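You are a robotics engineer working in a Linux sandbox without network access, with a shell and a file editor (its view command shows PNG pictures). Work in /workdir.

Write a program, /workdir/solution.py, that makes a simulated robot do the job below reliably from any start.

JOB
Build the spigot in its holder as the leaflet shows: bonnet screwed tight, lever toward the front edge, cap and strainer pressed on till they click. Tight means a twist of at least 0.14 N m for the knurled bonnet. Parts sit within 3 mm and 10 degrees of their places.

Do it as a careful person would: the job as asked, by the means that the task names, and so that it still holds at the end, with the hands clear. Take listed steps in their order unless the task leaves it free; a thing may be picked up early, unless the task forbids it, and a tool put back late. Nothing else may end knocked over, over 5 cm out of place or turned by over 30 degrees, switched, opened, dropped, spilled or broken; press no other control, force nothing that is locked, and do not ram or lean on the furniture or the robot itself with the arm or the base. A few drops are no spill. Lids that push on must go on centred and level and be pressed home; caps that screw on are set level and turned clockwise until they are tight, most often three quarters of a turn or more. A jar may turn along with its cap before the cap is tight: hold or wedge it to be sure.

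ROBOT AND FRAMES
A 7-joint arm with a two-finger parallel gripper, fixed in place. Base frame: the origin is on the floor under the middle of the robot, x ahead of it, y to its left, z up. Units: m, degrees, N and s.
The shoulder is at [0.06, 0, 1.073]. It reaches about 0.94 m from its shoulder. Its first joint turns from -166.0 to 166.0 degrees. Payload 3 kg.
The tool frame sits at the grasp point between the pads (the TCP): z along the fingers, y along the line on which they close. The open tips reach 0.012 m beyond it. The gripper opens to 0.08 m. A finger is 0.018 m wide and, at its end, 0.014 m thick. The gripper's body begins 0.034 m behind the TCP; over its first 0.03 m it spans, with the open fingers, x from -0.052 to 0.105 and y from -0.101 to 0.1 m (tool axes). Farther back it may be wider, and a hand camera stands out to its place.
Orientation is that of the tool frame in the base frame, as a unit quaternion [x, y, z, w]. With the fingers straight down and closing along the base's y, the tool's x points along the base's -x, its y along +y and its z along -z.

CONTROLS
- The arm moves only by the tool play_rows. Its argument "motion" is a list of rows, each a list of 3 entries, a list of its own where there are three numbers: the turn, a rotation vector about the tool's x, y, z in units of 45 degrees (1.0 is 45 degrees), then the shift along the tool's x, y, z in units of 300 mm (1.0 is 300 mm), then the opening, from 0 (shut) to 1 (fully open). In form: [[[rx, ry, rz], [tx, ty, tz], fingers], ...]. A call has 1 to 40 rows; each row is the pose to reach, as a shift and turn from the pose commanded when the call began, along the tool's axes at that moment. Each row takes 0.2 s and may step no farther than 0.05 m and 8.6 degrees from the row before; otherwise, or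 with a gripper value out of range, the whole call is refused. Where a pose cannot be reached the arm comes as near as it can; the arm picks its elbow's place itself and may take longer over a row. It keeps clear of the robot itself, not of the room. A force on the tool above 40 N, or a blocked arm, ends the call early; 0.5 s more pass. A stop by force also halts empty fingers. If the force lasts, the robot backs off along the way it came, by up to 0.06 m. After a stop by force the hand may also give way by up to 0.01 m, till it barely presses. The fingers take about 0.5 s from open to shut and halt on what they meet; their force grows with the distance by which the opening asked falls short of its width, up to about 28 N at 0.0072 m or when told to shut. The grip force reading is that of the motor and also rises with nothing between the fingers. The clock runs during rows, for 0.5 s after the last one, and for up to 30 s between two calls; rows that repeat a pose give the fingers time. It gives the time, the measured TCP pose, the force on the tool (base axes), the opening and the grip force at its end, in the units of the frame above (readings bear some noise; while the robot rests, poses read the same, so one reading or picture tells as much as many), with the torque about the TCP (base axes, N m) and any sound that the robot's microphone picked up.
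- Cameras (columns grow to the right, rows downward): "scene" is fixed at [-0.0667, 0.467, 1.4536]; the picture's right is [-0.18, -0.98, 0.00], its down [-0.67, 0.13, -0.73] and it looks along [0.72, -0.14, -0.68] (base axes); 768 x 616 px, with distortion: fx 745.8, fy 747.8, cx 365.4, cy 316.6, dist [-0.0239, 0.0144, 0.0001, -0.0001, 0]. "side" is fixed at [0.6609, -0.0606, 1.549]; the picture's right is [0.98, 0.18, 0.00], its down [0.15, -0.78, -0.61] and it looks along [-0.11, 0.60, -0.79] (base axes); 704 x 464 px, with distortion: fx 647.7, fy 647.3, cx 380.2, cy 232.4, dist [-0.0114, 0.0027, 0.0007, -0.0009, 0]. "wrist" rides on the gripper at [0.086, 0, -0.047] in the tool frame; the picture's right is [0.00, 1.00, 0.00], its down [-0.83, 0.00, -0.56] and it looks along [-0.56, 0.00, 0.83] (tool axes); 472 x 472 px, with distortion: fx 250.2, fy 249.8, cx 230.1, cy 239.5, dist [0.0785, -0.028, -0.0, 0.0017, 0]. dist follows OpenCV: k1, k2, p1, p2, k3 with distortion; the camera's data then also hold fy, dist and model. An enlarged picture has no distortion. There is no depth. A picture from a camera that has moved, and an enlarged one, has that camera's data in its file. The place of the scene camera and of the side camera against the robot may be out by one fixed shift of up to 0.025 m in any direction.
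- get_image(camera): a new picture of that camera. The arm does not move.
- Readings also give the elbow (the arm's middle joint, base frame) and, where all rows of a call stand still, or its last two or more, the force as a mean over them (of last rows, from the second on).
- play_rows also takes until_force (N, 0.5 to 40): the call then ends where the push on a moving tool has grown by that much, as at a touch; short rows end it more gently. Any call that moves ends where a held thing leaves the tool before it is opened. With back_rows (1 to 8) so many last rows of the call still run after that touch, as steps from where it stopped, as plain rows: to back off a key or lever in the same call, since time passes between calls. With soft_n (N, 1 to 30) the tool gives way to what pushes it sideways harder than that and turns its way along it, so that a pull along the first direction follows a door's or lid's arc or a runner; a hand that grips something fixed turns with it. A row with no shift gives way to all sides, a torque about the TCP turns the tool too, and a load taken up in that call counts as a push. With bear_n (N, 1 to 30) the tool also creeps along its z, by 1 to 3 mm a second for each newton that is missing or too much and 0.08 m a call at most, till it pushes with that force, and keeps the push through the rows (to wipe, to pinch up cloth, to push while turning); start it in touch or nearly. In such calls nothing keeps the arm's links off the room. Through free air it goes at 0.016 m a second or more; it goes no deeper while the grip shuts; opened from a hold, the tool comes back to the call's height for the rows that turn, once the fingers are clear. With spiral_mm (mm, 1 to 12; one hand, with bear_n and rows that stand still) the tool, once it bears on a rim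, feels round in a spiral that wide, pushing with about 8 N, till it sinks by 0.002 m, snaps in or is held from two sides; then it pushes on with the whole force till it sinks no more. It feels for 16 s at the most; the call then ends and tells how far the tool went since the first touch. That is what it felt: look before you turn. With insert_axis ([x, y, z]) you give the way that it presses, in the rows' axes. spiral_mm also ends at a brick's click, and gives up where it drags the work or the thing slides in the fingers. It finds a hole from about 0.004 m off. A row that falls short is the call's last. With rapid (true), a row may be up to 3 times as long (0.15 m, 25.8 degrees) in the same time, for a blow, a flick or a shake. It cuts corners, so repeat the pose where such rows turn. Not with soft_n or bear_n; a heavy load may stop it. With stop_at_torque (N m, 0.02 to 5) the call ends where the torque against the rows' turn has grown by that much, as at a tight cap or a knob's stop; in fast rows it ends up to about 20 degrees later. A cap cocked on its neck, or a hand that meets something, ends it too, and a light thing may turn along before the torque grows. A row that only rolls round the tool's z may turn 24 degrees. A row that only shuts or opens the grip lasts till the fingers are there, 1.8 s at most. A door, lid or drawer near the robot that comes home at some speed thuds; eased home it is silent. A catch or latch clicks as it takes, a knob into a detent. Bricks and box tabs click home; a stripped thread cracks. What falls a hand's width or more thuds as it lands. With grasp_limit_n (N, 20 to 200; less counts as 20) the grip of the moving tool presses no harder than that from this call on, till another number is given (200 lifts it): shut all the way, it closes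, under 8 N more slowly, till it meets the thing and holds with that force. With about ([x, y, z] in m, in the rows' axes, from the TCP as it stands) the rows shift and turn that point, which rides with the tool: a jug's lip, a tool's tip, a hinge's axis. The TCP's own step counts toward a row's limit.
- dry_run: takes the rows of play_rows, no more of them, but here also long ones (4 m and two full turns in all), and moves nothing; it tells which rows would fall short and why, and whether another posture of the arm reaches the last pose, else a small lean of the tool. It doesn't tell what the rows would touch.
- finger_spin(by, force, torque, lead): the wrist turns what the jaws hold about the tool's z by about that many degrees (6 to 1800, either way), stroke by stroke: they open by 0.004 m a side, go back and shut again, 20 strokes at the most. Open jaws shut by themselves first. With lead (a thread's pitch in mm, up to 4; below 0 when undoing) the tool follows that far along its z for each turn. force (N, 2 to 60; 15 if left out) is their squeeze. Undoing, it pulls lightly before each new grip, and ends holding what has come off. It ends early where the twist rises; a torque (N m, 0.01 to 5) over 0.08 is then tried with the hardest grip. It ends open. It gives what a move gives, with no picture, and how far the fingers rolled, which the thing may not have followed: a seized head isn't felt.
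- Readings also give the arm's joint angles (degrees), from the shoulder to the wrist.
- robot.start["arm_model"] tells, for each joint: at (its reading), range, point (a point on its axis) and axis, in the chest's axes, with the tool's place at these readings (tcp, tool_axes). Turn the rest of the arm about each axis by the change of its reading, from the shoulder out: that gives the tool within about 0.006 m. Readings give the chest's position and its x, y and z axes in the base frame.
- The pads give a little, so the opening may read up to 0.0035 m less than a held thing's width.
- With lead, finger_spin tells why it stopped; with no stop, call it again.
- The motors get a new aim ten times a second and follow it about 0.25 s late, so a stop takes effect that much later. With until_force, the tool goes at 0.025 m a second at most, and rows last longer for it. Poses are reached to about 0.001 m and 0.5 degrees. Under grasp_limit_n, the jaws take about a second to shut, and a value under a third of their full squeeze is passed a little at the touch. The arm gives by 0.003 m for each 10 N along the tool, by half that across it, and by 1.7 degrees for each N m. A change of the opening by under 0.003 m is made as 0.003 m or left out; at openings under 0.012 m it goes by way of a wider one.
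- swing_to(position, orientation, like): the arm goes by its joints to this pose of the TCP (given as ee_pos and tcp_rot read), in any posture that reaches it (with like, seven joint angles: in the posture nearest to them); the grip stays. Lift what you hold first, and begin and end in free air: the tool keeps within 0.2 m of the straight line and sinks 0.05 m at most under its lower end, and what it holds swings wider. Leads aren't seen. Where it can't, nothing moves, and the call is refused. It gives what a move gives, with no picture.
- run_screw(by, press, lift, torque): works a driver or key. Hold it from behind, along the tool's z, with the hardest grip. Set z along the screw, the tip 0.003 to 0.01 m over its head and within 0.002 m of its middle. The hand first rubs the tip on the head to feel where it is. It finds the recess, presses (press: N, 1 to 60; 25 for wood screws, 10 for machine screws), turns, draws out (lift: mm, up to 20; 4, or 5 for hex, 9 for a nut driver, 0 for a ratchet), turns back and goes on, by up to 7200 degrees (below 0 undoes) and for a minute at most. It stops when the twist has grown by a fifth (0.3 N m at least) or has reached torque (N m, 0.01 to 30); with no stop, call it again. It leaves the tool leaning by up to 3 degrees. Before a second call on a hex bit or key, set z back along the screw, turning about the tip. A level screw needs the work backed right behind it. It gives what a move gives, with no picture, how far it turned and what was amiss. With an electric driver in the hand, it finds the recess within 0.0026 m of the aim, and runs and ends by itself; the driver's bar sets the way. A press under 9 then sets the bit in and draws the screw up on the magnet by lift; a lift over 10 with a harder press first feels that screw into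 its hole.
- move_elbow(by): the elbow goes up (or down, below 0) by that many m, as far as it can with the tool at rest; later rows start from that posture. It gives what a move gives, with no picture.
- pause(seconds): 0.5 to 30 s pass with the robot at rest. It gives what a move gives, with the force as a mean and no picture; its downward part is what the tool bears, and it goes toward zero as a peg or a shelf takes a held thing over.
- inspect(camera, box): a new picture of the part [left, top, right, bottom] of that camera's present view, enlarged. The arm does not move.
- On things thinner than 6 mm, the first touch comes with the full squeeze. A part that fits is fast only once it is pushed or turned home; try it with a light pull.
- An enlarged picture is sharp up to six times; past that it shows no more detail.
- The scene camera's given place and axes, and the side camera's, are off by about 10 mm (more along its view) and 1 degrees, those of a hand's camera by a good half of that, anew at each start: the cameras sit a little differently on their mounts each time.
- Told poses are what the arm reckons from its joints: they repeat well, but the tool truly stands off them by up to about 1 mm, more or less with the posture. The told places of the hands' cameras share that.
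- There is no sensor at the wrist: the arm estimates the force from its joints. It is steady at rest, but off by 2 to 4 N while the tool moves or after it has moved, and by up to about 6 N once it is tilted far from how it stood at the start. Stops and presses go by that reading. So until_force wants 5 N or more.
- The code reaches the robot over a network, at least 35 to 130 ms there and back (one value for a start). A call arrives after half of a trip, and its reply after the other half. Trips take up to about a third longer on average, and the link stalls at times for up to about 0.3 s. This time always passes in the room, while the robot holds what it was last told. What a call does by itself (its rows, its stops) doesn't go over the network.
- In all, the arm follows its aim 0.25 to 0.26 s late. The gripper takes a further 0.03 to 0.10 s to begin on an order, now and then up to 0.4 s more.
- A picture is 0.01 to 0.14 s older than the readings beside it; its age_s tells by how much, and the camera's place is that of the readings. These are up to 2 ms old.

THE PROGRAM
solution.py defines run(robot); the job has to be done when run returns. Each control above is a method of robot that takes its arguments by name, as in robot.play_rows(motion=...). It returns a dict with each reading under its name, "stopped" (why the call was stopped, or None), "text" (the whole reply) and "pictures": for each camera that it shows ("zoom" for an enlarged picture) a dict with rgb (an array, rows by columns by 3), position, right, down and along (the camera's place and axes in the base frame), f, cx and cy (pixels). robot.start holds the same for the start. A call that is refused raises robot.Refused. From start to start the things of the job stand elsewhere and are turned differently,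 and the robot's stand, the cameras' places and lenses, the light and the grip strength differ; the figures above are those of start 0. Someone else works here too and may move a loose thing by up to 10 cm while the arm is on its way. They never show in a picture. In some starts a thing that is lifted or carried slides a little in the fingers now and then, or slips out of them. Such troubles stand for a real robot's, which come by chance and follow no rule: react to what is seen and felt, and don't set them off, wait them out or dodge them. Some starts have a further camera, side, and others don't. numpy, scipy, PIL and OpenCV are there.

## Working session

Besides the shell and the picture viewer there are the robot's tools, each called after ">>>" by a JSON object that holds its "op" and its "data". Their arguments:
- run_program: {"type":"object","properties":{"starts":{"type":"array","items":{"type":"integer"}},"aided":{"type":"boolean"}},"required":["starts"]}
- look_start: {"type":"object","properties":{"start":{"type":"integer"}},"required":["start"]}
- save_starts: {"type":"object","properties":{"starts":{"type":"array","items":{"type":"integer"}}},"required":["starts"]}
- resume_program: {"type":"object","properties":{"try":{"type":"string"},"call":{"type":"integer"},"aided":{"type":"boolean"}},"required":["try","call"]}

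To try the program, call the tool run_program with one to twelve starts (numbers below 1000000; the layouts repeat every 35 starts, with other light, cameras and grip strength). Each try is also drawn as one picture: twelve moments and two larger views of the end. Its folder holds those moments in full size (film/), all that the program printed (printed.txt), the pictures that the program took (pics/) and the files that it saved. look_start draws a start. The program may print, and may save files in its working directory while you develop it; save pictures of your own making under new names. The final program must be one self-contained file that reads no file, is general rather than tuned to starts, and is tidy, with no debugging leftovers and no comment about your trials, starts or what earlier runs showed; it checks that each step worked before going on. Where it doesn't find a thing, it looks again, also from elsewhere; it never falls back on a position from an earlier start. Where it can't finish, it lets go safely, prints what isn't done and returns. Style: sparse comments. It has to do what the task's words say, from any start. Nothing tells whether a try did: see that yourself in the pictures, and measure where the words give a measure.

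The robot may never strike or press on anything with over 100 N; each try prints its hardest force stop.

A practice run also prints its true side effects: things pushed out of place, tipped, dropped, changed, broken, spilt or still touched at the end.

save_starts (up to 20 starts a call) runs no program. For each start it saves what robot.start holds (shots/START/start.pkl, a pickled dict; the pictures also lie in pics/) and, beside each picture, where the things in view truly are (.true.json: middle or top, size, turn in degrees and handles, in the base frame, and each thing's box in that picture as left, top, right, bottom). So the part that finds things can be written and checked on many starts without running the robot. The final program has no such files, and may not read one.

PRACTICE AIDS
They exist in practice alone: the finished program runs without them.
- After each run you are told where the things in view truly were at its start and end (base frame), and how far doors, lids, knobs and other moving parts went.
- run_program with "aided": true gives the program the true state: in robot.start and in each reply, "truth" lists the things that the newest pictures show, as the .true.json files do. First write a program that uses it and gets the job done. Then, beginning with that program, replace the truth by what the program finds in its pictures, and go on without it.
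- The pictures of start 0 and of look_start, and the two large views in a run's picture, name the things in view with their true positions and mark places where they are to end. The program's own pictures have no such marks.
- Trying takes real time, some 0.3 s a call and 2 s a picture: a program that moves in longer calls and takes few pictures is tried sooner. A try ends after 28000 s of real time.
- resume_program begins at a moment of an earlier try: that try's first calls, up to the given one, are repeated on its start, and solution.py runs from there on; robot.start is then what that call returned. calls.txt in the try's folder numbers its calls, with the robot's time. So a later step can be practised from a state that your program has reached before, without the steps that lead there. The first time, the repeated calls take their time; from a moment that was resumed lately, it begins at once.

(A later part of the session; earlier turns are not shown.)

```bash
cd /workdir; wc -l src/*.py dev/hook.py dev/run_dev.py; cat dev/build.sh; cat dev/run_dev.py; cat dev/hook.py
```

```text
    73 src/a_geom.py
   122 src/b_shape.py
   208 src/c_parts.py
   199 src/d_vision.py
   222 src/e_arm.py
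   129 src/f_find.py
    70 src/g_room.py
   340 src/h_plan.py
   309 src/i_bench.py
   464 src/j_job.py
    64 dev/hook.py
    15 dev/run_dev.py
  2215 total
#!/bin/sh
cd /workdir
cat src/*.py dev/hook.py "$@" > solution.py && python3 -c "import ast;ast.parse(open('solution.py').read())" && wc -l solution.py


def run(robot):
    job = Job(robot)
    try:
        job.prepare()
        job.build()
        print('OK', job.doubts)
    except Exception as e:
        note('FAILED', _tb.format_exc()); print('FAILED', repr(e))
    try:
        job.withdraw()
    finally:
        note('END', 'cpu %.0f real %.0f' % (_time.process_time(), _time.time() - _T0))
        _save(he=job.arm.eye_error, poses=job.poses, start=robot.start)


# ---- development hooks
import pickle as _pk, time as _time, os as _os, traceback as _tb
_LOG, _OV, _CALLS, _JOB = [], [], [0], []
_T0 = _time.time()
_NOTES = open('notes.txt', 'w')
def _fmt(a):
    if isinstance(a, np.ndarray) and a.shape == (4, 4):
        r = rotvec(a)
        if np.linalg.norm(r) < 12: return "[%.2f %.2f %.2f | %.1f %.1f %.1f]" % (*a[:3, 3], *r)
        return "[%.1f %.1f %.1f | z %.3f %.3f %.3f yaw %.1f]" % (*a[:3, 3], *a[:3, 2], heading(a[:3, 0]))
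    if isinstance(a, np.ndarray): return str(a.round(1).tolist())
    if isinstance(a, float): return "%.2f" % a
    return str(a)
def note(*a):
    a = list(a)
    if len(a) > 1 and isinstance(a[-2], View):
        items, view = a.pop(), a.pop(); pts = []
        if a[0].strip() == 'sight': return
        for shape, T in items:
            p, t = visible(shape, T, view)
            if len(p): pts.append((view.project(apply(T, p)), np.isfinite(gaps(view, T, p, t, max(0.2 * view.scale(apply(T, shape.middle)), 1.2))[1])))
        _LOG[view.index]['marks'] = pts; a.append('#%d' % view.index)
    print("c%d" % _CALLS[0], *[_fmt(x) for x in a], file=_NOTES, flush=True)
    if str(a[0]) == 'DONE' and _JOB: _state(_JOB[0], a[1])
def truths(arm, *names):
    return [(t['name'].split()[1], t['centre'], t['yaw'], t['tilt']) for t in arm.reply.get('truth') or [] if t['name'].split()[1] in names]
def _state(job, tag):
    _pk.dump(dict(call=_CALLS[0], poses=job.poses, built=job.built, fallen=job.fallen, he=job.arm.eye_error, level=job.room.level, asked=job.arm.asked, bias=job.arm.bias, bench=job.bench, start=job.arm.robot.start), open(f'state_{tag}.pkl', 'wb'))
_picture = Arm.picture
def _logged(self, camera, box):
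    v = _picture(self, camera, box); v.index = len(_LOG)
    _LOG.append(dict(png=cv2.imencode('.png', v.rgb)[1], f=v.f, centre=v.centre, pose=v.pose, tool=getattr(v, 'tool', None), opening=self.opening,
                     truth=self.reply.get('truth'), joints=self.reply['joint angles'], t=self.reply['time_s'], call=_CALLS[0],
                     poses=dict(_JOB[0].poses) if _JOB else None, held=(_JOB[0].holding, _JOB[0].held) if _JOB else None))
    return v
Arm.picture = _logged
_init = Bench.__init__
def _remember(self, robot):
    _JOB.append(self); _init(self, Counted(robot))
Bench.__init__ = _remember
def _save(**more):
    _pk.dump(dict(views=_LOG, **more), open('log.pkl', 'wb'))
class Counted:
    def __init__(self, robot): self._robot, self.start, self.Refused = robot, robot.start, robot.Refused
    def __getattr__(self, name):
        f = getattr(self._robot, name)
        def call(**kw):
            r = f(**kw); _CALLS[0] += 1
            if r.get('heard'): note('   heard', r['heard'], 'in', name)
            return r
        return call
class Resumed:
    def __init__(self, robot, old):
        self._robot = robot
        self.start = {**old, **robot.start, 'pictures': old['pictures'], 'arm_model': old['arm_model']}
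    def __getattr__(self, name): return getattr(self._robot, name)
def restored(robot, path):
    d = _pk.load(open(path, 'rb')); job = Job(Resumed(robot, d['start'])); _CALLS[0] = d['call']
    job.poses.update(d['poses']); job.built, job.fallen, job.arm.eye_error, job.room.level, job.arm.asked = d['built'], d['fallen'], d['he'], d['level'], d['asked']
    job.leaflet_score, job.bench = 0.9, d.get('bench', np.array([-0.2, -0.1, 5]))
    job.arm.bias = d['bias']; job.arm.read(robot.start); job.arm.aim = job.arm.tool
    return job
```

```bash
cd /workdir; cat src/h_plan.py
```

```text
# ---------------------------------------------------------------- grasps

class Grip(NamedTuple):
    """A place where a part can be pinched."""
    width: float
    span: tuple             # the heights over which it is so wide
    floor: float = -99.0    # the fingers keep above this height,
    pads: float = -99.0     # and their middle above this one
    turns: tuple = tuple(range(0, 360, 15))
    at: tuple = (0, 0)
    cost: float = 0.0


class Part(NamedTuple):
    """Where a part goes and how it is held. It goes in along its own -z."""
    base: str               # what it goes into or onto
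    seat: np.ndarray        # its pose in the base's frame
    period: int             # the turn about its z that leaves it alike; 0 for any
    mouth: float            # it meets the base this far from its seat,
    caught: float           # can't fall off from here on
    drop: float             # and is let go here
    grips: list
    force: float = 8.0      # the push with which it is put in


class Press(NamedTuple):
    """How the fingertips push a part home."""
    top: float              # the height on it that they bear on
    opening: float
    force: float
    aside: float = 0.0      # the tool's offset from its axis
    leaves: float = 0.0     # how far from its seat the fingers meet the base
    follow: float = 0.0     # how far they go aside to meet a part that sits askew


class Hold(NamedTuple):
    lying: np.ndarray       # the part's pose, or one that looks alike
    grasp: np.ndarray       # the tool's pose in that frame
    grip: Grip
    across: bool = True     # the fingers close across the part's z, not along it

    @property
    def width(self):
        return self.grip.width

    def firm(self):
        """Whether enough of the part lies on the pads."""
        low, high = self.grip.span
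        x, _, z = apply(inv(self.grasp), np.linspace((*self.grip.at, low), (*self.grip.at, high), 40)).T
        return not self.across or np.mean((abs(x) < 8.3) & (abs(z - PAD) < 8.3)) * (high - low) > 3.6


PARTS = dict(
    body=Part("holder", shift(z=FLOOR), 360, 22, 5, 0,
              [Grip(34.1, (1, 35), 23.2, turns=(0, 15, 30, 150, 165, 180, 195, 210, 330, 345)),
               Grip(44.1, (25.6, 34), 26.3, turns=(90, 270), at=(5, 0), cost=8)]),
    liner=Part("body", shift(z=4), 90, 32, 28.8, 17.5, [Grip(26.0, (1, 29.5), 16)], force=13),
    core=Part("liner", np.eye(4), 180, 32, 14, 0, [Grip(10.0, (30, 44.3), 34.2)]),
    seal=Part("core", shift(z=32.4), 0, 36, 29, 22, [Grip(25.7, (-2.3, 2.3), -5), Grip(25.7, (-2.3, 2.3), -1.9, cost=3)]),
    bonnet=Part("body", shift(z=27.5), 0, 43, 7.8, 6, [Grip(42.0, (0, 20), 7.5), Grip(42.0, (0, 20), pads=7, cost=4)]),
    lever=Part("core", shift(z=44.6), 360, 22, 7, 0,
               [Grip(width, (0, 12), 1.6, turns=(a, a + 180), at=(0, y), cost=1.5 * k)
                for k, (width, a, y) in enumerate([(19.9, 90, 0), (12, 90, -23), (61.9, 0, -21.1), (12, 90, -40)])]),
    cap=Part("core", shift(z=57.0), 0, 10, 4.5, 1.5, [Grip(17.0, (0, 12.4), 2), Grip(17.0, (0, 12.4), pads=2, cost=4)]),
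    gasket=Part("body", SHANK @ shift(z=30.1), 0, 35, 29.2, 20, [Grip(31.8, (-3, 3), pads=0, cost=7), Grip(31.8, (-3, 4), -2.6, cost=12)]),
    strainer=Part("body", SHANK @ shift(z=47), 0, 16, 7, 0, [Grip(23.0, (0, 16), pads=13)], force=13))
PRESSES = dict(
    liner=[Press(30, 13, 26, leaves=1.5), Press(30, 16, 26, aside=18)],
    seal=[Press(2.35, 13, 24, follow=1.3)], cap=[Press(14.9, 0, 28)],
    gasket=[Press(3.05, 21, 10)], strainer=[Press(40, 0, 28, follow=9)])
CLICKING = "cap", "strainer"
ON_SHANK = "gasket", "strainer"

SIDE, OVER = turn(Y, 90), turn(X, 180)
RESTING = {name: [shift(z=-apply(T, SHAPES[name].corners)[:, 2].min()) @ T for T in ways] for name, ways in dict(
    body=[np.eye(4), turn(X, 90), turn(X, -90), OVER], liner=[np.eye(4), SIDE], core=[np.eye(4), SIDE],
    seal=[np.eye(4)], bonnet=[np.eye(4), SIDE, OVER], lever=[np.eye(4), SIDE], cap=[np.eye(4), SIDE, OVER],
    gasket=[SIDE, np.eye(4)], strainer=[SIDE, np.eye(4), OVER]).items()}
REVERSED = dict(seal=OVER, gasket=OVER, liner=shift(z=30) @ OVER, lever=shift(z=12) @ turn(Y, 180))
ON_REST = dict(seal=[shift(0, 56, 14.85)], gasket=[shift(z=21.85) @ SIDE],
               strainer=[shift(0, -56, 18.2) @ turn(Z, a) @ shift(x=-16) @ turn(Y, 93.4) for a in (0, 180)])


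def attitudes(name):
    """Turns of a part, about 15 degrees apart, that cover the ways in which it can come to lie."""
    if name in ("body", "lever"):
        tips = [np.eye(4)] + [turn(Y if name == "body" else X, a) for a in (-14, 14)]
        return [turn(Z, a) @ tip @ frame(T[:3, :3], 0 * X) for T in RESTING[name] for tip in tips for a in range(0, 360, 12)]
    return [turn(Z, a) @ turn(Y, polar) for polar in range(0, 91 if name in REVERSED else 181, 15)
            for a in np.linspace(0, 360, 1 + int(24 * np.sin(np.radians(polar))), endpoint=False)]


TILTS = [k * a for a in (4, 10, 15, 20, 25, 29, 34, 40, 45, 52, 60, 70, 80, 90, 100, 110, 120, 135, 150, 165) for k in (1, -1)] + [0, 180]
OFF_CENTRE = [(0, 0), (0, -1.5), (0, -2.9), (0, -4), (0, -5), (4.5, 0), (-4.5, 0), (4.5, -2.5), (-4.5, -2.5)]
YAWS = [turn(Z, a) for a in range(0, 360, 20)]
PAD = 3.3       # the pads' middle lies this far beyond the TCP
PLAY = 8.0      # the fingers open this much wider than a part
HOVER = 5.0     # a part waits this far from the mouth of its base
BACK = shift(z=-45)


@cache
def touch(floor, azimuth, tilt, pads=-99.0):
    """The tool's pose, in a part's frame, with the pads astride its z and the fingers' lowest corner at floor."""
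    reach = 8.7 * abs(np.cos(np.radians(tilt))) + 9 * abs(np.sin(np.radians(tilt)))
    return turn(Z, azimuth) @ shift(z=max(floor + reach, pads)) @ DOWN @ turn(Y, tilt) @ shift(z=-PAD)


def poke(top, azimuth, tilt):
    """The tool's pose, in a part's frame, with the fingertips, or their leading corners, on its z at top."""
    return turn(Z, azimuth) @ shift(z=top) @ DOWN @ turn(Y, tilt) @ shift(x=9 * np.sign(tilt), z=-12)


def cheapest(costs, extra):
    """The index with the least costs[k] + extra(k), or None. extra is slow and never below 0."""
    best, least = None, np.inf
    for k in np.argsort(costs):
        if costs[k] >= least:
            break
        cost = costs[k] + extra(k)
        if cost < least:
            best, least = k, cost
    return best


def drops(part):
    """Where a part may be let go, each with a cost."""
    return [(part.drop + k * (part.caught - part.drop), 4 * k) for k in (0, 0.25, 0.5)]


def all_holds(name, lying):
    part, heights = PARTS[name], SHAPES[name].corners[:, 2]
    for T in [lying, lying @ REVERSED[name]] if name in REVERSED else [lying]:
        for grip in part.grips:
            yield from (Hold(T, shift(*grip.at) @ touch(grip.floor, a, t, grip.pads), grip) for a in grip.turns for t in TILTS)
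    # Taken by its wall the gasket stays round; a hold by the ends frees what has rolled against something.
    places = [(-19.4, 9), (19.4, 9)] if name == "gasket" else [(0, PAD)] * (name in ("liner", "core", "cap", "strainer"))
    ends, middle = Grip(np.ptp(heights), (0, 0), cost=4 * (name != "gasket")), shift(z=(heights.min() + heights.max()) / 2)
    yield from (Hold(lying, middle @ turn(Z, a) @ F @ shift(*place) @ turn(X, 90), ends, False)
                for place in places for F in (np.eye(4), OVER) for a in range(0, 360, 15))


def releases(name, grasp, width):
    """The ways to leave a held part over the origin: (cost, its pose when let go, its pose once it has settled)."""
    shape, along, closing = SHAPES[name], grasp[:3, 2], grasp[:3, 1]
    size = np.ptp(shape.corners, axis=0)
    steady = np.degrees(np.arctan2(size[:2].min(), size[2]))

    def lying(down):
        y = unit(closing - down * (closing @ down))
        T = frame([np.cross(down, y), y, -down], 0 * X)
        return shift(*-apply(T, shape.middle)[:2], -apply(T, shape.corners)[:, 2].min()) @ T

    for rank, way in enumerate(RESTING[name]):
        sideways = abs(way[2, 2]) < 0.5
        down = unit(along * (1, 1, 0)) if sideways and name not in ("body", "lever") else -way[2, :3]
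        down = -down if name in REVERSED and down @ along < 0 else down
        lean = between(down, along)
        for tip in (0, 9, 19, 30) if abs(down @ closing) < 0.5 else ():
            if tip <= min(lean, 0.78 * (90 - steady) if sideways else 0.55 * steady) and lean - tip < 66:
                T = lying(turn(unit(np.cross(down, along)), tip)[:3, :3] @ down)
                up = (T @ grasp)[2]
                height = max(0.3 - up[3] - min((HAND @ up[:3]).min() - 3, (fingers(width + PLAY) @ up[:3]).min()), 0)
                if height < 18:
                    yield 25 * rank + tip / 3 + height, shift(z=height) @ T, lying(down)


class Planner:
    """Chooses how to hold a part, so that the hand has room both where it lies and where it goes."""

    def __init__(self, room):
        self.room, self.failures, self.used, self.crowded = room, [], [], []

    def costs(self, poses):
        """How awkward each tool pose is for the arm."""
        poses, which = np.unique(np.reshape(poses, (-1, 4, 4)).round(4) + 0.0, axis=0, return_inverse=True)
        lean, cost = np.degrees(np.arccos(np.clip(-poses[:, 2, 2], -1, 1))), np.full(len(poses), np.inf)
        fair = np.flatnonzero((lean < 66) & (abs(poses[:, 2, 1]) < 0.72))
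        if len(fair):
            slack = self.room.joints.solve(poses[fair])[0]
            roll = np.array([self.room.joints.roll(T) for T in poses[fair]])
            cost[fair] = (lean[fair] / 20) ** 1.5 + ((roll + 40) / 110) ** 2 + np.maximum(25 - slack, 0) / 7
            cost[fair[slack < 5]] = np.inf
        return cost[which.ravel()]

    def pick_cost(self, name, hold):
        """The cost of taking a part from where it lies."""
        tool, opening = hold.lying @ hold.grasp, hold.width + PLAY
        way = [tool @ shift(z=-d) for d in (0, 12, 25, 45)]
        if not hold.firm() or self.room.gap(way, opening) < 0.7:
            return np.inf
        shut = self.room.gap([tool, shift(z=20) @ tool], max(hold.width - 5, 0), ignore=(name, "bench"))
        tight = max(8 - self.room.gap(way, opening, ignore=(name, "bench", "rest")), 0) / 2 + 2 * max(2 - shut, 0)
        return np.inf if shut < 0.7 else tight + 3 * sum(near(T, tool, 2, 12) for T in self.failures)

    def place_cost(self, name, tool, width, axis, need):
        """The cost of bringing a part along axis toward its seat, where the tool has that pose, and where to let go."""
        part = PARTS[name]
        for drop, cost in drops(part):
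            way = [shift(*d * axis) @ tool for d in np.linspace(drop, part.mouth + HOVER, 5)]
            away = [way[0] @ shift(z=-d) for d in (0, 10, 25, 45)]
            gap = self.room.gap(way, width, ignore=(name,), enough=need)
            if gap > need and (gap := min(gap, self.room.gap(away, width + PLAY, ignore=(name,), enough=need))) > need:
                sightline = apply(way[0], np.linspace(1, 0.6, 6)[:, None] * MOUNT[:3, 3])
                tight = max(8 - self.room.gap(way, None, ignore=(name,)), 0) + max(14 - self.room.clearance(sightline, ignore=(name,)), 0)
                return cost + tight / 3 + 2 * max(1.5 - gap, 0), drop
        return np.inf, None

    def holds(self, name, lying, tool):
        """The ways to hold a part that the arm can reach, and their costs from where the tool is."""
        holds = list(all_holds(name, lying))
        for hold, cost in zip(holds, self.costs([hold.lying @ hold.grasp for hold in holds])):
            if cost < np.inf:
                elsewhere = np.trace((hold.lying @ hold.grasp)[:3, :3].T @ tool[:3, :3]) < 2.93
                yield hold, cost + hold.grip.cost + 0.6 * elsewhere

    def choose(self, name, options, end_cost):
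        """The best hold among options, each a hold, an end and a cost to which end_cost(hold, end) adds; or None."""
        picks, count = {}, len(OFF_CENTRE)

        def moved(i):
            hold, (x, z) = options[i // count][0], OFF_CENTRE[i % count]
            return hold._replace(grasp=hold.grasp @ shift(x * hold.across, 0, z))

        def extra(i):
            hold, end, _ = options[i // count]
            key = id(hold), i % count
            if key not in picks:
                picks[key] = self.pick_cost(name, moved(i))
            return picks[key] if picks[key] == np.inf else picks[key] + end_cost(moved(i), end)

        best = cheapest(np.add.outer([cost for *_, cost in options], abs(np.array(OFF_CENTRE)).sum(1) / 3).ravel(), extra)
        return None if best is None else moved(best)

    def toward(self, name, lying, tool, ends):
        """The options for taking a part to any of the poses ends."""
        options = [(hold, T, cost) for hold, cost in self.holds(name, lying, tool) for T in ends]
        return [(hold, T, cost + more) for (hold, T, cost), more in zip(options, self.costs([T @ hold.grasp for hold, T, _ in options]))]

    def plan(self, name, lying, seat, tool):
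        """The hold by which a part goes straight to its seat, or None."""
        known = {}

        def end_cost(hold, T):
            key = ((T @ hold.grasp).round(2) + 0.0).tobytes(), hold.width
            if key not in known:
                known[key] = self.place_cost(name, T @ hold.grasp, hold.width, seat[:3, 2], 0.6)[0]
            return known[key]

        return self.choose(name, self.toward(name, lying, tool, [seat @ turn(Z, a) for a in range(0, 360, PARTS[name].period or 15)]), end_cost)

    def deliver(self, name, seat, held, width):
        """For a part that is held so: the best of the poses alike to seat and where to let go, or None."""
        seats = [seat @ turn(Z, a) for a in range(0, 360, PARTS[name].period or 5)]
        place = cache(lambda k: self.place_cost(name, seats[k] @ inv(held), width, seat[:3, 2], 0))
        best = cheapest(self.costs([T @ inv(held) for T in seats]), lambda k: place(k)[0])
        return None if best is None else (seats[best], place(best)[1])

    def free_spots(self, name):
        """Places on the bench with room all round."""
        room = self.room
        places = apply(room.poses["holder"], grid((160, 120, 0), 20) - 25 * Y) * (1, 1, 0) + room.level * Z
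        others = [shape_of(other).distance(apply(inv(T), places + 5 * Z)) for other, T in room.poses.items() if other != name]
        reach = norm((places - room.joints.shoulder)[:, :2], axis=1)
        score = np.minimum(np.min(others, 0), 80) - np.maximum(abs(reach - 560) - 90, 0) / 3
        score[norm(places - room.poses["holder"][:3, 3], axis=1) < 110] -= 40
        for point in self.crowded:
            score[norm(places - point, axis=1) < 160] -= 40
        return peaks(places, score + 100, 0, 60, 3)

    def leave(self, name, grasp, width, spots):
        """For a part that is held so, the best of its releases on one of the spots; the cost is infinite if there is none."""
        ways = [(cost + 2 * k, shift(*spot) @ R @ T, shift(*spot) @ R @ settled)
                for cost, T, settled in releases(name, grasp, width) for k, spot in enumerate(spots) for R in YAWS]
        costs = np.add([way[0] for way in ways], self.costs([T @ grasp for _, T, _ in ways]))

        @cache
        def extra(k):
            tool = ways[k][1] @ grasp
            way = [tool @ shift(z=-d) for d in (0, 12, 25, 45)] + [shift(z=25) @ tool]
            gap = self.room.gap(way, width + PLAY, ignore=(name, "bench"), enough=2)
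            return np.inf if gap < 2 else max(15 - gap, 0) / 2 + 10 * sum(near(T, ways[k][2], 30, 50) for T in self.used)

        best = cheapest(costs, extra)
        return (np.inf, None, None) if best is None else (costs[best] + extra(best), *ways[best][1:])

    def plan_aside(self, name, lying, tool):
        """The hold by which a part is moved to a free spot, the right way up if that can be, or None."""
        spots, options = self.free_spots(name), []
        for hold, cost in self.holds(name, lying, tool):
            least = min((way[0] + (between(-Z, (way[1] @ hold.grasp)[:3, 2]) / 20) ** 1.5 for way in releases(name, hold.grasp, hold.width)), default=np.inf)
            options.append((hold, least, cost + least))
        return self.choose(name, options, lambda hold, least: max(self.leave(name, hold.grasp, hold.width, spots)[0] - least - 3, 0))

    def blocker(self, name, loose, tool):
        """A loose part that keeps the hand from another, or None."""
        room, lying = self.room.copy(), self.room.poses[name]
        for other in sorted(loose, key=lambda other: norm((room.poses[other] - lying)[:3, 3]))[:5]:
            del room.poses[other]
            if Planner(room).plan_aside(name, lying, tool):
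                return other
        return None

    def plan_shift(self, name, lying, goal, tool):
        """The hold by which a part on the holder is eased to a pose close by, or None."""
        def end_cost(hold, T):
            end = T @ hold.grasp
            return 0 if self.room.gap([end, end @ shift(z=-20), end @ BACK], hold.width + PLAY, ignore=(name,)) > 0.7 else np.inf

        return self.choose(name, [option for option in self.toward(name, lying, tool, [goal]) if option[0].across], end_cost)

    def pressing(self, name, press, seat, short):
        """The tool's pose when it has pushed a part, now short of its seat, as far as that press goes, or None."""
        tools = [seat @ poke(press.top + press.leaves, a, t) @ shift(y=press.aside) for a in range(0, 360, 15) for t in TILTS if abs(t) <= 90]
        tried = [2 * sum(near(T, tool, 6, 12) for T in self.failures) for tool in tools]
        ignore = (name, PARTS[name].base) if press.aside else (name,)

        def extra(k):
            way = [shift(*d * seat[:3, 2]) @ tools[k] for d in np.linspace(1.5, short + 4, 3)]
            away = [way[-1] @ BACK, way[-1] @ shift(z=-20)]
            gap = self.room.gap(way + away, press.opening, ignore=ignore)
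            if gap < 0.5:
                return np.inf
            stretched = max(20 - self.room.joints.solve(away)[0].min(), 0)
            return max(1.5 - gap, 0) * 2 + max(10 - self.room.gap(way, None, ignore=ignore), 0) / 2 + stretched / 5

        best = cheapest(self.costs(tools) + tried, extra)
        return None if best is None else tools[best]


def hemmed_in(room, tool):
    """The parts that would be out of the hand's way to their seats by the time that their turn comes."""
    future = room.copy()
    for name, part in PARTS.items():
        seat = future.poses[part.base] @ part.seat
        if name in future.poses and Planner(future).plan(name, future.poses[name], seat, tool) is None:
            yield name
        future.poses[name] = seat
```

```bash
cd /workdir; cat src/j_job.py
```

```text
# ---------------------------------------------------------------- taking and leaving parts

class Hands(Bench):

    def __init__(self, robot):
        super().__init__(robot)
        self.planner, self.width, self.squashed = Planner(self.room), 0.0, False

    def refit(self, name, extent):
        """Looks closely at a thing where it is thought to lie. Returns how far off it is, or None if it isn't there."""
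        shape, before = SHAPES[name], self.poses[name]
        view = self.sight(name, before, 2 * shape.radius + 2 * extent + 6)
        if len(visible(shape, before, view)[0]) < 15:
            return 0
        upright = abs(before[2, 2]) > 0.999
        wobble = 0.2 if upright else 3
        slack = 5, 5, 0.5, wobble, wobble, 6
        stayed, moved = refine(shape, before, [view], slack), search(shape, [before], [view], (extent, extent, 0), 1.5, slack, keep=6)
        note("   stayed", stayed[1], (inv(before) @ stayed[0])[:3, 3], "moved", moved[1], (inv(before) @ moved[0])[:3, 3])
        T = max((stayed[0], stayed[1] + 0.04), moved, key=lambda fit: fit[1] * self.likeness(name, fit[0], view))[0]
        T, score = swivel(shape, T, [view], PARTS[name].period if name in PARTS else 0)
        note(name, "lies", T, score, "change", inv(before) @ T, view, [(shape, T)])
        if not self.credible(name, T, score, view):
            return None
        T = nudge(T, np.r_[0, 0, 0, np.degrees(np.cross(T[:3, 2] * T[2, 2], Z)) * upright], apply(T, shape.middle))
        self.poses[name] = shift(z=max(self.room.level - apply(T, shape.corners)[:, 2].min(), 0)) @ T
        return norm((T - before)[:3, 3])

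    def confirm(self, name, extent):
        """Refits a part, and if it has shifted, what lies beside it. It is forgotten if it isn't there."""
        off = self.refit(name, extent)
        if name in self.built:
            return
        place = self.poses[name][:3, 3]
        if off is None:
            if norm(self.last_seen.get(name, 0) - place) < 15:
                self.fallen.add(name)
            self.last_seen[name] = self.poses.pop(name)[:3, 3]
            raise Again(f"the {name} is not where it was")
        for other in ("rest", *self.loose(name)) if off > 1.2 and extent > 5 else ():
            if other in self.poses and SHAPES[other].distance(apply(inv(self.poses[other]), place[None]))[0] < 55:
                self.refit(other, extent)

    def loose(self, but):
        return [name for name in PARTS if name in self.poses and name not in self.built and name != but]

    def in_hand(self):
        """Measures how the part sits in the fingers."""
        arm, name = self.arm, self.holding
        if arm.opening < 0.5 * self.width or arm.reply["grasp_force"] < 1:
            self.lose()
        view = self.sight(name, arm.tool @ self.held, 2 * SHAPES[name].radius + 20)
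        prior, axes = view.tool @ self.held, view.tool[:3, :3]
        if self.squashed:
            # The picture can't tell both a ring's width and its distance.
            starts, play = [(ring_shape(name, arm.opening + more), prior) for more in (0, 0.5, 1, 1.5, 2)], 0.02
        else:
            starts, play = [(SHAPES[name], shift(*axes @ step) @ prior) for step in (0 * X, 3 * X, -3 * X, 3 * Z, -3 * Z)], 2
        fits = [(*refine(shape, T, [view], (play, 0.3, 2, 1, 4, 1.5), (2.5, 1.5, 0.8, 0.4, 0.25), prior, axes), shape) for shape, T in starts]
        T, score, shape = max(fits, key=lambda fit: fit[1])
        if score < FOUND:
            slid = [view.tool @ turn(Y, a) @ self.held for a in range(-30, 31, 6)]
            T, score = max((T, score), search(shape, slid, [view], (10, 10, 10), 2, (3, 3, 3, 4, 4, 4)), key=lambda fit: fit[1])
        note("in hand", inv(view.tool) @ T, score, "change", (inv(view.tool) @ T - self.held)[:3, 3], rotvec(inv(view.tool) @ T @ inv(self.held)), "open", arm.opening, arm.reply["grasp_force"], view, [(shape, T)])
        if score > 0.3:
            self.held = inv(view.tool) @ T

    def lose(self):
        name, self.holding = self.holding, None
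        self.fallen.add(name)
        self.last_seen[name] = self.arm.tool[:3, 3]
        raise Again(f"the {name} has left the fingers")

    def grasp(self, name, choose):
        """Shuts the fingers on a part by the hold that choose(its pose) gives. False if that gives none."""
        arm = self.arm
        for attempt in range(5):
            hold = choose(self.poses[name])
            if hold is None:
                return False
            self.poses[name], self.width, tool = hold.lying, hold.width, hold.lying @ hold.grasp
            note(name, "plan lean %.0f roll %.0f" % (between(-Z, tool[:3, 2]), arm.joints.roll(tool)), "G", hold.grasp, hold.width)
            if attempt and near(arm.tool, tool @ BACK, 12, 16):
                break
            arm.asked = self.width + PLAY
            if not self.go(tool @ BACK):
                raise Again(f"the way to the {name} is not clear")
            self.confirm(name, 8)
        arm.asked = self.width + PLAY
        arm.move(tool @ BACK)
        try:
            if arm.move(tool @ shift(z=-12), 8, until_force=8):
                raise Again(f"the fingers met something above the {name}")
            self.confirm(name, 3)
            if arm.move(shift(*(self.poses[name] - hold.lying)[:3, 3]) @ tool, 4, until_force=8):
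                raise Again(f"the fingers met something beside the {name}")
            lightly = hold.across and name == "gasket"
            arm.grip(self.width - 2.2 if lightly else 0)
            if arm.opening > self.width + 0.7 or lightly and arm.reply["grasp_force"] > 15:
                arm.grip(self.width + PLAY)
                raise Again(f"the fingers caught more than the {name}")
        except Again:
            self.planner.failures.append(tool)
            arm.move(tool @ BACK)
            raise
        self.holding, self.held = name, inv(arm.tool) @ self.poses.pop(name)
        self.squashed = name in RINGS and hold.across
        if self.squashed:
            self.held = self.held @ turn(Z, heading(self.held[1, :3]) - 90)
        return True

    def lift(self):
        self.arm.move(shift(z=25) @ self.arm.aim, 8)
        self.in_hand()

    def let_go(self):
        arm = self.arm
        arm.ease()
        self.poses[self.holding], self.holding = arm.tool @ self.held, None
        arm.grip(self.width + PLAY)
        arm.move(arm.aim @ BACK, 12)

    def set_down(self):
        """Leaves the held part on a free spot of the bench, or failing that, right below."""
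        arm, name = self.arm, self.holding
        for _ in range(4):
            before = self.held
            _, T, settled = self.planner.leave(name, inv(before), self.width, self.planner.free_spots(name))
            if T is None:
                break
            note(name, "set down at", inv(self.poses["holder"]) @ T, "settles", inv(self.poses["holder"]) @ settled)
            arrived = self.go(shift(z=20) @ T @ inv(self.held))
            self.in_hand()
            if arrived and abs(self.held - before).max() < 1:
                arm.move(shift(z=-0.3) @ T @ inv(self.held), 3, loaded=True, until_force=6)
                self.let_go()
                self.poses[name] = settled
                self.planner.used.append(settled)
                if not near(T, settled, 5, 5) or abs(settled[2, 2]) < 0.5:
                    self.fallen.add(name)
                return
        arm.move(shift(z=self.room.level - arm.aim[2, 3]) @ arm.aim, 5, until_force=6)
        self.let_go()
        self.fallen.add(name)

    def move_aside(self, name):
        if self.grasp(name, lambda T: self.planner.plan_aside(name, T, self.arm.tool)):
            self.lift()
            self.set_down()
            return True
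        return False


# ---------------------------------------------------------------- the job

class Job(Hands):

    def seat(self, name):
        return self.poses[PARTS[name].base] @ PARTS[name].seat

    def remeasure(self, names, slack, followers, size):
        """Fits things on the holder afresh, as one piece; their followers are taken to have moved with them."""
        T, shape = self.poses[names[0]], Shape()
        for name in names:
            shape.add(SHAPES[name], inv(T) @ self.poses[name])
        shape.finished(SHAPES[names[0]].middle)
        view = self.sight(names[0], T, size)
        view.screens = [screen for screen in view.screens if all(screen[0] is not SHAPES[name] for name in names)]
        guesses = [T @ turn(Z, a) for a in np.unique(np.arange(-3, 4) * slack[5])]
        moved = search(shape, guesses, [view], 2.5 * np.array(slack)[[0, 0, 2]], 0.7, (slack[0], slack[0], *slack[2:]))[0]
        stayed, moved = (refine(shape, P, [view], slack, (0.8, 0.4, 0.25), T, T[:3, :3]) for P in (T, moved))
        P, score = moved if moved[1] > stayed[1] + 0.03 else stayed
        note("   again", names[0], inv(T) @ P, score, view, [(shape, P)])
        if score > 0.35:
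            for other in {*names, *followers}:
                self.poses[other] = P @ inv(T) @ self.poses[other]

    def check_base(self, name):
        self.remeasure(["holder"], (0.6, 0.6, 0.6, 0, 0, 0), self.built, 125)
        if self.built:
            stack = [other for other in ("body", "bonnet") if other in self.built and other != name or other == "body"]
            self.remeasure(stack, (1.6, 0.5, 0.05, 0, 0, 1.5), self.built, 120)
        if PARTS[name].base == "core" and "cap" not in self.built:
            self.remeasure(["core"], (0.4, 0.4, 0.05, 0.3, 0.3, 2), (), 75)

    def shank_error(self):
        """The shift from where the shank's tip is thought to be to where it is seen."""
        shape, T = SHAPES["shank"], self.poses["body"]
        view = self.sight("body", T @ shift(*shape.middle - SHAPES["body"].middle), 45)
        P = search(shape, [T], [view], (1.5, 1.5, 1.5), 0.5, (0.5, 0.5, 0.5, 0, 0, 0))[0]
        P, score = refine(shape, P, [view], (0.5, 0.7, 0.5, 0, 0, 0), (0.4, 0.25), T, T[:3, :3])
        note("   shank", (inv(T) @ P)[:3, 3], score, view, [(shape, P)])
        return shift(*(P - T)[:3, 3] * (score > FOUND))

    def insert(self):
        """Brings the held part to its base and in, and lets it go there."""
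        arm, name = self.arm, self.holding
        part = PARTS[name]
        for attempt in range(5):
            way = self.planner.deliver(name, self.seat(name), self.held, self.width)
            if way is None:
                break
            relative, drop, error = inv(self.poses[part.base]) @ way[0], way[1], np.eye(4)

            def tool_at(short):
                return error @ self.poses[part.base] @ relative @ shift(z=short) @ inv(self.held)

            note(name, "deliver lean %.0f roll %.0f drop %.1f" % (between(-Z, tool_at(0)[:3, 2]), arm.joints.roll(tool_at(0)), drop))
            hover, before = tool_at(part.mouth + HOVER), self.held
            perch = tool_at(part.mouth + 16) @ shift(y=-22 if attempt % 2 else 22)
            roomy = self.room.gap(arm.joints.path(hover, perch, 8), self.width, apply(self.held, skin_of(name))) > 3
            arrived = self.go(perch if roomy else hover)
            self.in_hand()
            if not arrived or abs(self.held - before).max() > 2:
                continue
            self.check_base(name)
            arm.move(tool_at(part.mouth + HOVER))
            self.in_hand()
            if name in ON_SHANK:
                error = self.shank_error()
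            arm.settle(tool_at(part.mouth + 3))
            arm.clicked = False
            if not arm.move(tool_at(drop - 0.5), 2.5, loaded=True, until_force=part.force) and name in CLICKING and not drop:
                arm.push(tool_at(0), -way[0][:3, 2], 14, 7, True, 0)
            self.in_hand()
            off = inv(error @ self.poses[part.base] @ relative) @ arm.tool @ self.held
            note(name, "inserted", off, arm.force, arm.clicked)
            if off[2, 3] < part.caught:
                return self.let_go()
            arm.move(shift(*(part.mouth + HOVER + 3 - off[2, 3]) * self.seat(name)[:3, 2]) @ arm.tool, 5)
            self.in_hand()
        self.set_down()
        raise Again(f"the {name} would not go in")

    def shortfall(self, name):
        """How far a part on the holder is from its seat, as seen from here; None if it isn't to be seen there."""
        self.check_base(name)
        part, shape, seat = PARTS[name], SHAPES[name], self.seat(name)
        seat = seat @ turn(Z, heading((inv(seat) @ self.poses.get(name, seat))[:3, 0]))
        view = self.sight(name, seat @ shift(z=part.caught / 2), 2 * shape.radius + part.caught + 14)
        step = 10 if name in RINGS else 4
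        for steps in dict(seal=2, gasket=1).get(name, 0), 3:
            turns = grid((0, 0, 12), 2) if name == "lever" and not steps else step * grid((steps, steps, 0), 1)
            guesses = [seat @ shift(z=z) @ turn(cocked) for z in np.arange(1, part.caught + 5, 3) for cocked in turns]
            T = search(shape, guesses, [view], (1.5, 1.5, 1.5), 0.5, np.repeat([0.5, 2 + steps * step / 3], 3), keep=6)[0]
            prior = frame(T[:3, :3], apply(seat, (0, 0, (inv(seat) @ T)[2, 3])))
            play = 0.7 if steps or name == "body" else 0.3
            slack = play, play, 3, 2, 2, 4 if part.period else 0
            T, score = refine(shape, T, [view], slack, (0.4, 0.25), prior, seat[:3, :3])
            note(name, "on base", inv(self.seat(name)) @ T, score, view, [(shape, T)])
            if score > FOUND:
                break
        if score < FOUND or between(view.eye - seat[:3, 3], seat[:3, 2]) < 18 or not self.credible(name, T, score, view):
            return None
        self.poses[name] = T
        if name not in self.built:
            self.built.append(name)
        return (inv(seat) @ T)[2, 3]

    def measure(self, name):
        """The same, from other sides too if need be."""
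        short = self.shortfall(name)
        for _ in self.circle(apply(self.seat(name), SHAPES[name].middle), 3) if short is None else ():
            if (short := self.shortfall(name)) is not None:
                break
        if short is None:
            self.built = [other for other in self.built if other != name]
            self.poses.pop(name, None)
            self.fallen.add(name)
            raise Again(f"the {name} is not on its base")
        return short

    def press(self, name, press, short, force):
        """Pushes a part toward its seat with the fingertips. Returns how far from the press's end they stopped."""
        arm, base = self.arm, PARTS[name].base
        end = self.planner.pressing(name, press, self.seat(name), short)
        if end is None:
            raise Unfinished(f"there is no room to press the {name} home")
        note(name, "press lean %.0f roll %.0f" % (between(-Z, end[:3, 2]), arm.joints.roll(end)))
        relative, way, arm.asked = inv(self.poses[base]) @ end, -self.seat(name)[:3, 2], press.opening
        before = shift(*-(short - press.leaves + 4) * way)
        self.planner.failures.append(end)
        if not self.go(before @ end @ BACK):
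            return short
        self.check_base(name)
        end, off = self.poses[base] @ relative, (self.poses[name] - self.seat(name))[:3] @ (0, 0, press.top, 1)
        off = np.clip(off - way * (off @ way), -press.follow, press.follow)
        if name == "gasket":
            # It cocks and jams unless the push eases it off the side of the shank that it drags on.
            across = np.cross(way, end[:3, 1])
            dragging = across * np.clip(across @ (0.4 * Z + 6 * self.poses[name][:3, 2] * (self.poses[name][:3, 2] @ way)), -1, 1)
            note("   dragging", dragging * 10)
            end, off = shift(*2.5 * dragging) @ end, -0.8 * dragging
        arm.move(shift(*off) @ before @ end, 10, until_force=8)
        arm.push(end, way, force, 0.5 if press.aside else 4, name in CLICKING, off)
        felt = (end - arm.tool)[:3, 3] @ way
        arm.move(before @ end, 8)
        arm.move(before @ end @ BACK, 15)
        return felt

    def press_home(self, name, short):
        for press in PRESSES[name]:
            for harder in (0, 5, 10, 10):
                if self.arm.clicked and short < 2 if name in CLICKING else short < press.leaves + 0.7:
                    break
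                felt, short = self.press(name, press, short, press.force + harder), self.measure(name)
                note(name, "felt", felt, "seen", short)
                if short < press.leaves + 2:
                    short = min(short, press.leaves + max(felt, 0))
        note("   truth", truths(self.arm, name, "body"))
        if name in CLICKING and not self.arm.clicked:
            self.doubts.append(f"the {name} was not heard to click")
        seat = self.seat(name)
        self.poses[name] = seat @ turn(Z, heading((inv(seat) @ self.poses[name])[:3, 0])) @ shift(z=max(short, 0))
        return short

    def screw(self, short):
        """Turns the bonnet down till it is tight."""
        arm = self.arm
        for _ in range(5):
            tools = [self.seat("bonnet") @ shift(z=short) @ touch(PARTS["bonnet"].grips[0].floor, a, 0) for a in range(0, 360, 10)]
            tool, before = tools[int(np.argmin(self.planner.costs(tools)))], self.poses["body"]
            arm.asked = PARTS["bonnet"].grips[0].width + PLAY
            if not self.go(tool @ BACK):
                continue
            self.check_base("bonnet")
            stuck = arm.move(shift(*(self.poses["body"] - before)[:3, 3]) @ tool, 8, until_force=8)
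            tight = not stuck and any(arm.spin(720, 0.27, 2) for _ in range(3))
            arm.move(arm.aim @ BACK, 12)
            short = self.measure("bonnet")
            if tight and short < 1:
                centring = shift(*(self.poses["bonnet"] - self.seat("bonnet"))[:2, 3])
                self.poses.update({name: centring @ self.poses[name] for name in self.built})
                self.poses["bonnet"] = self.seat("bonnet")
                return short
        raise Unfinished("the bonnet is not tight")

    def read_core(self):
        """The bonnet may have dragged the core round."""
        guesses = [self.seat("core") @ turn(Z, a) for a in range(0, 180, 6)]
        for _ in chain([None], self.circle(apply(guesses[0], 50 * Z), 4)):
            view = self.sight("core", guesses[0] @ shift(z=20), 45)
            T = search(SHAPES["core"], guesses, [view], (2, 2, 1.5), 0.5, (0.6, 0.6, 0.5, 0.3, 0.3, 3), keep=8)[0]
            T, score = swivel(SHAPES["core"], T, [view], 180)
            note("core after bonnet", inv(self.poses["holder"]) @ T, score, view, [(SHAPES["core"], T)])
            if score > 0.58:
                self.poses["core"] = T
                self.poses["core"] = self.seat("core") @ turn(Z, wrap(self.yaw("core"), 180) - self.yaw("liner"))
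                return
        raise Unfinished("the core's flats can't be made out")

    def yaw(self, name):
        return heading((inv(self.poses["holder"]) @ self.poses[name])[:3, 0])

    def point_lever(self):
        """Turns the lever toward the front edge; it has some play on the core, so it first goes a little farther."""
        for _ in range(3):
            yaw = self.yaw("lever")
            note("lever yaw", yaw, "core", self.yaw("core"), truths(self.arm, "bonnet", "core", "lever", "seal"))
            if abs(yaw) < 4 or not self.grasp("lever", lambda T: self.planner.plan_shift("lever", T, T @ turn(Z, -yaw), self.arm.tool)):
                return
            start, past = self.arm.tool @ self.held, -yaw - 5 * np.sign(yaw)
            pivot = shift(*start[:3, 3])
            angles = [*np.linspace(0, past, int(abs(past) / 4) + 2), past, -yaw, -yaw]
            self.arm.follow([pivot @ turn(Z, a) @ inv(pivot) @ start @ inv(self.held) for a in angles], loaded=True)
            note("   turned", self.arm.force, np.array(self.arm.reply["moment"]) * 100)
            self.let_go()
            self.poses["core"] = self.poses["core"] @ turn(Z, -self.yaw("core"))
            self.measure("lever")

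    def centre_body(self):
        """The pushes along the shank leave the body at one end of its play in the holder; the strainer draws it back."""
        for _ in range(3):
            self.check_base("strainer")
            change = self.seat("body") @ inv(self.poses["body"])
            note("body off", inv(self.seat("body")) @ self.poses["body"])
            if abs(apply(change, [self.poses[name][:3, 3] for name in PARTS]) - [self.poses[name][:3, 3] for name in PARTS]).max() < 1.2:
                return
            if not self.grasp("strainer", lambda T: self.planner.plan_shift("strainer", T, change @ T, self.arm.tool)):
                return
            goal = self.seat("body") @ PARTS["strainer"].seat
            goal = goal @ turn(Z, heading((inv(goal) @ self.arm.tool @ self.held)[:3, 0]))
            self.arm.move(shift(*(goal - self.arm.tool @ self.held)[:3, 3] * (1, 1, 0)) @ self.arm.aim, 1, until_force=8)
            self.let_go()
            for name in self.built:
                self.poses[name] = self.poses[name] if name == "strainer" else change @ self.poses[name]

    def locate(self, name):
        """Finds a part that has gone astray, on its base or on the bench."""
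        if name in self.poses:
            return
        if name in self.fallen and norm((self.last_seen.get(name, 0) - self.seat(name)[:3, 3])[:2]) < 60:
            for _ in self.circle(apply(self.seat(name), SHAPES[name].middle), 2):
                if self.shortfall(name) is not None:
                    return
        if not self.hunt(name):
            raise Unfinished(f"the {name} was not found")

    def fit(self, name):
        """One step of the leaflet."""
        self.locate(name)
        if name not in self.built:
            if not self.grasp(name, lambda T: self.planner.plan(name, T, self.seat(name), self.arm.tool)):
                self.make_room(name)
                raise Again(f"the {name} had to be set down first")
            self.lift()
            self.insert()
        short = self.measure(name)
        if name in PRESSES:
            short = self.press_home(name, short)
        elif name == "bonnet":
            short = self.screw(short)
            self.read_core()
        elif name == "lever":
            self.point_lever()
        if short > 2:
            raise Unfinished(f"the {name} did not go home")

    def persist(self, step, *arguments):
        for _ in range(8):
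            try:
                return step(*arguments)
            except Again as trouble:
                note("AGAIN", trouble)
                reason = str(trouble)
        raise Unfinished(reason)

    def make_room(self, name):
        """Moves a part to a free spot, or first a neighbour that is in the hand's way."""
        self.locate(name)
        if not self.move_aside(name):
            other = self.planner.blocker(name, self.loose(name), self.arm.tool)
            note("blocker", other)
            self.planner.crowded.append(self.poses[name][:3, 3])
            if other is None or not self.move_aside(other):
                raise Unfinished(f"the {name} can't be reached")
            raise Again(f"the {other} was in the way of the {name}")

    def prepare(self):
        self.find_holder()
        self.circle_holder()
        self.survey()
        note("DONE", "survey")
        for name in list(hemmed_in(self.room, self.arm.tool)):
            note("hemmed in", name)
            with suppress(Unfinished):
                self.persist(self.make_room, name)
        note("DONE", "prepare")

    def build(self):
        for name in PARTS:
            if name not in self.built:
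                self.persist(self.fit, name)
                note("DONE", name)
        self.persist(self.centre_body)

    def withdraw(self):
        if self.holding:
            with suppress(Again):
                self.set_down()
        if "holder" in self.poses and not self.go(self.parking()):
            self.soar(self.parking())
```

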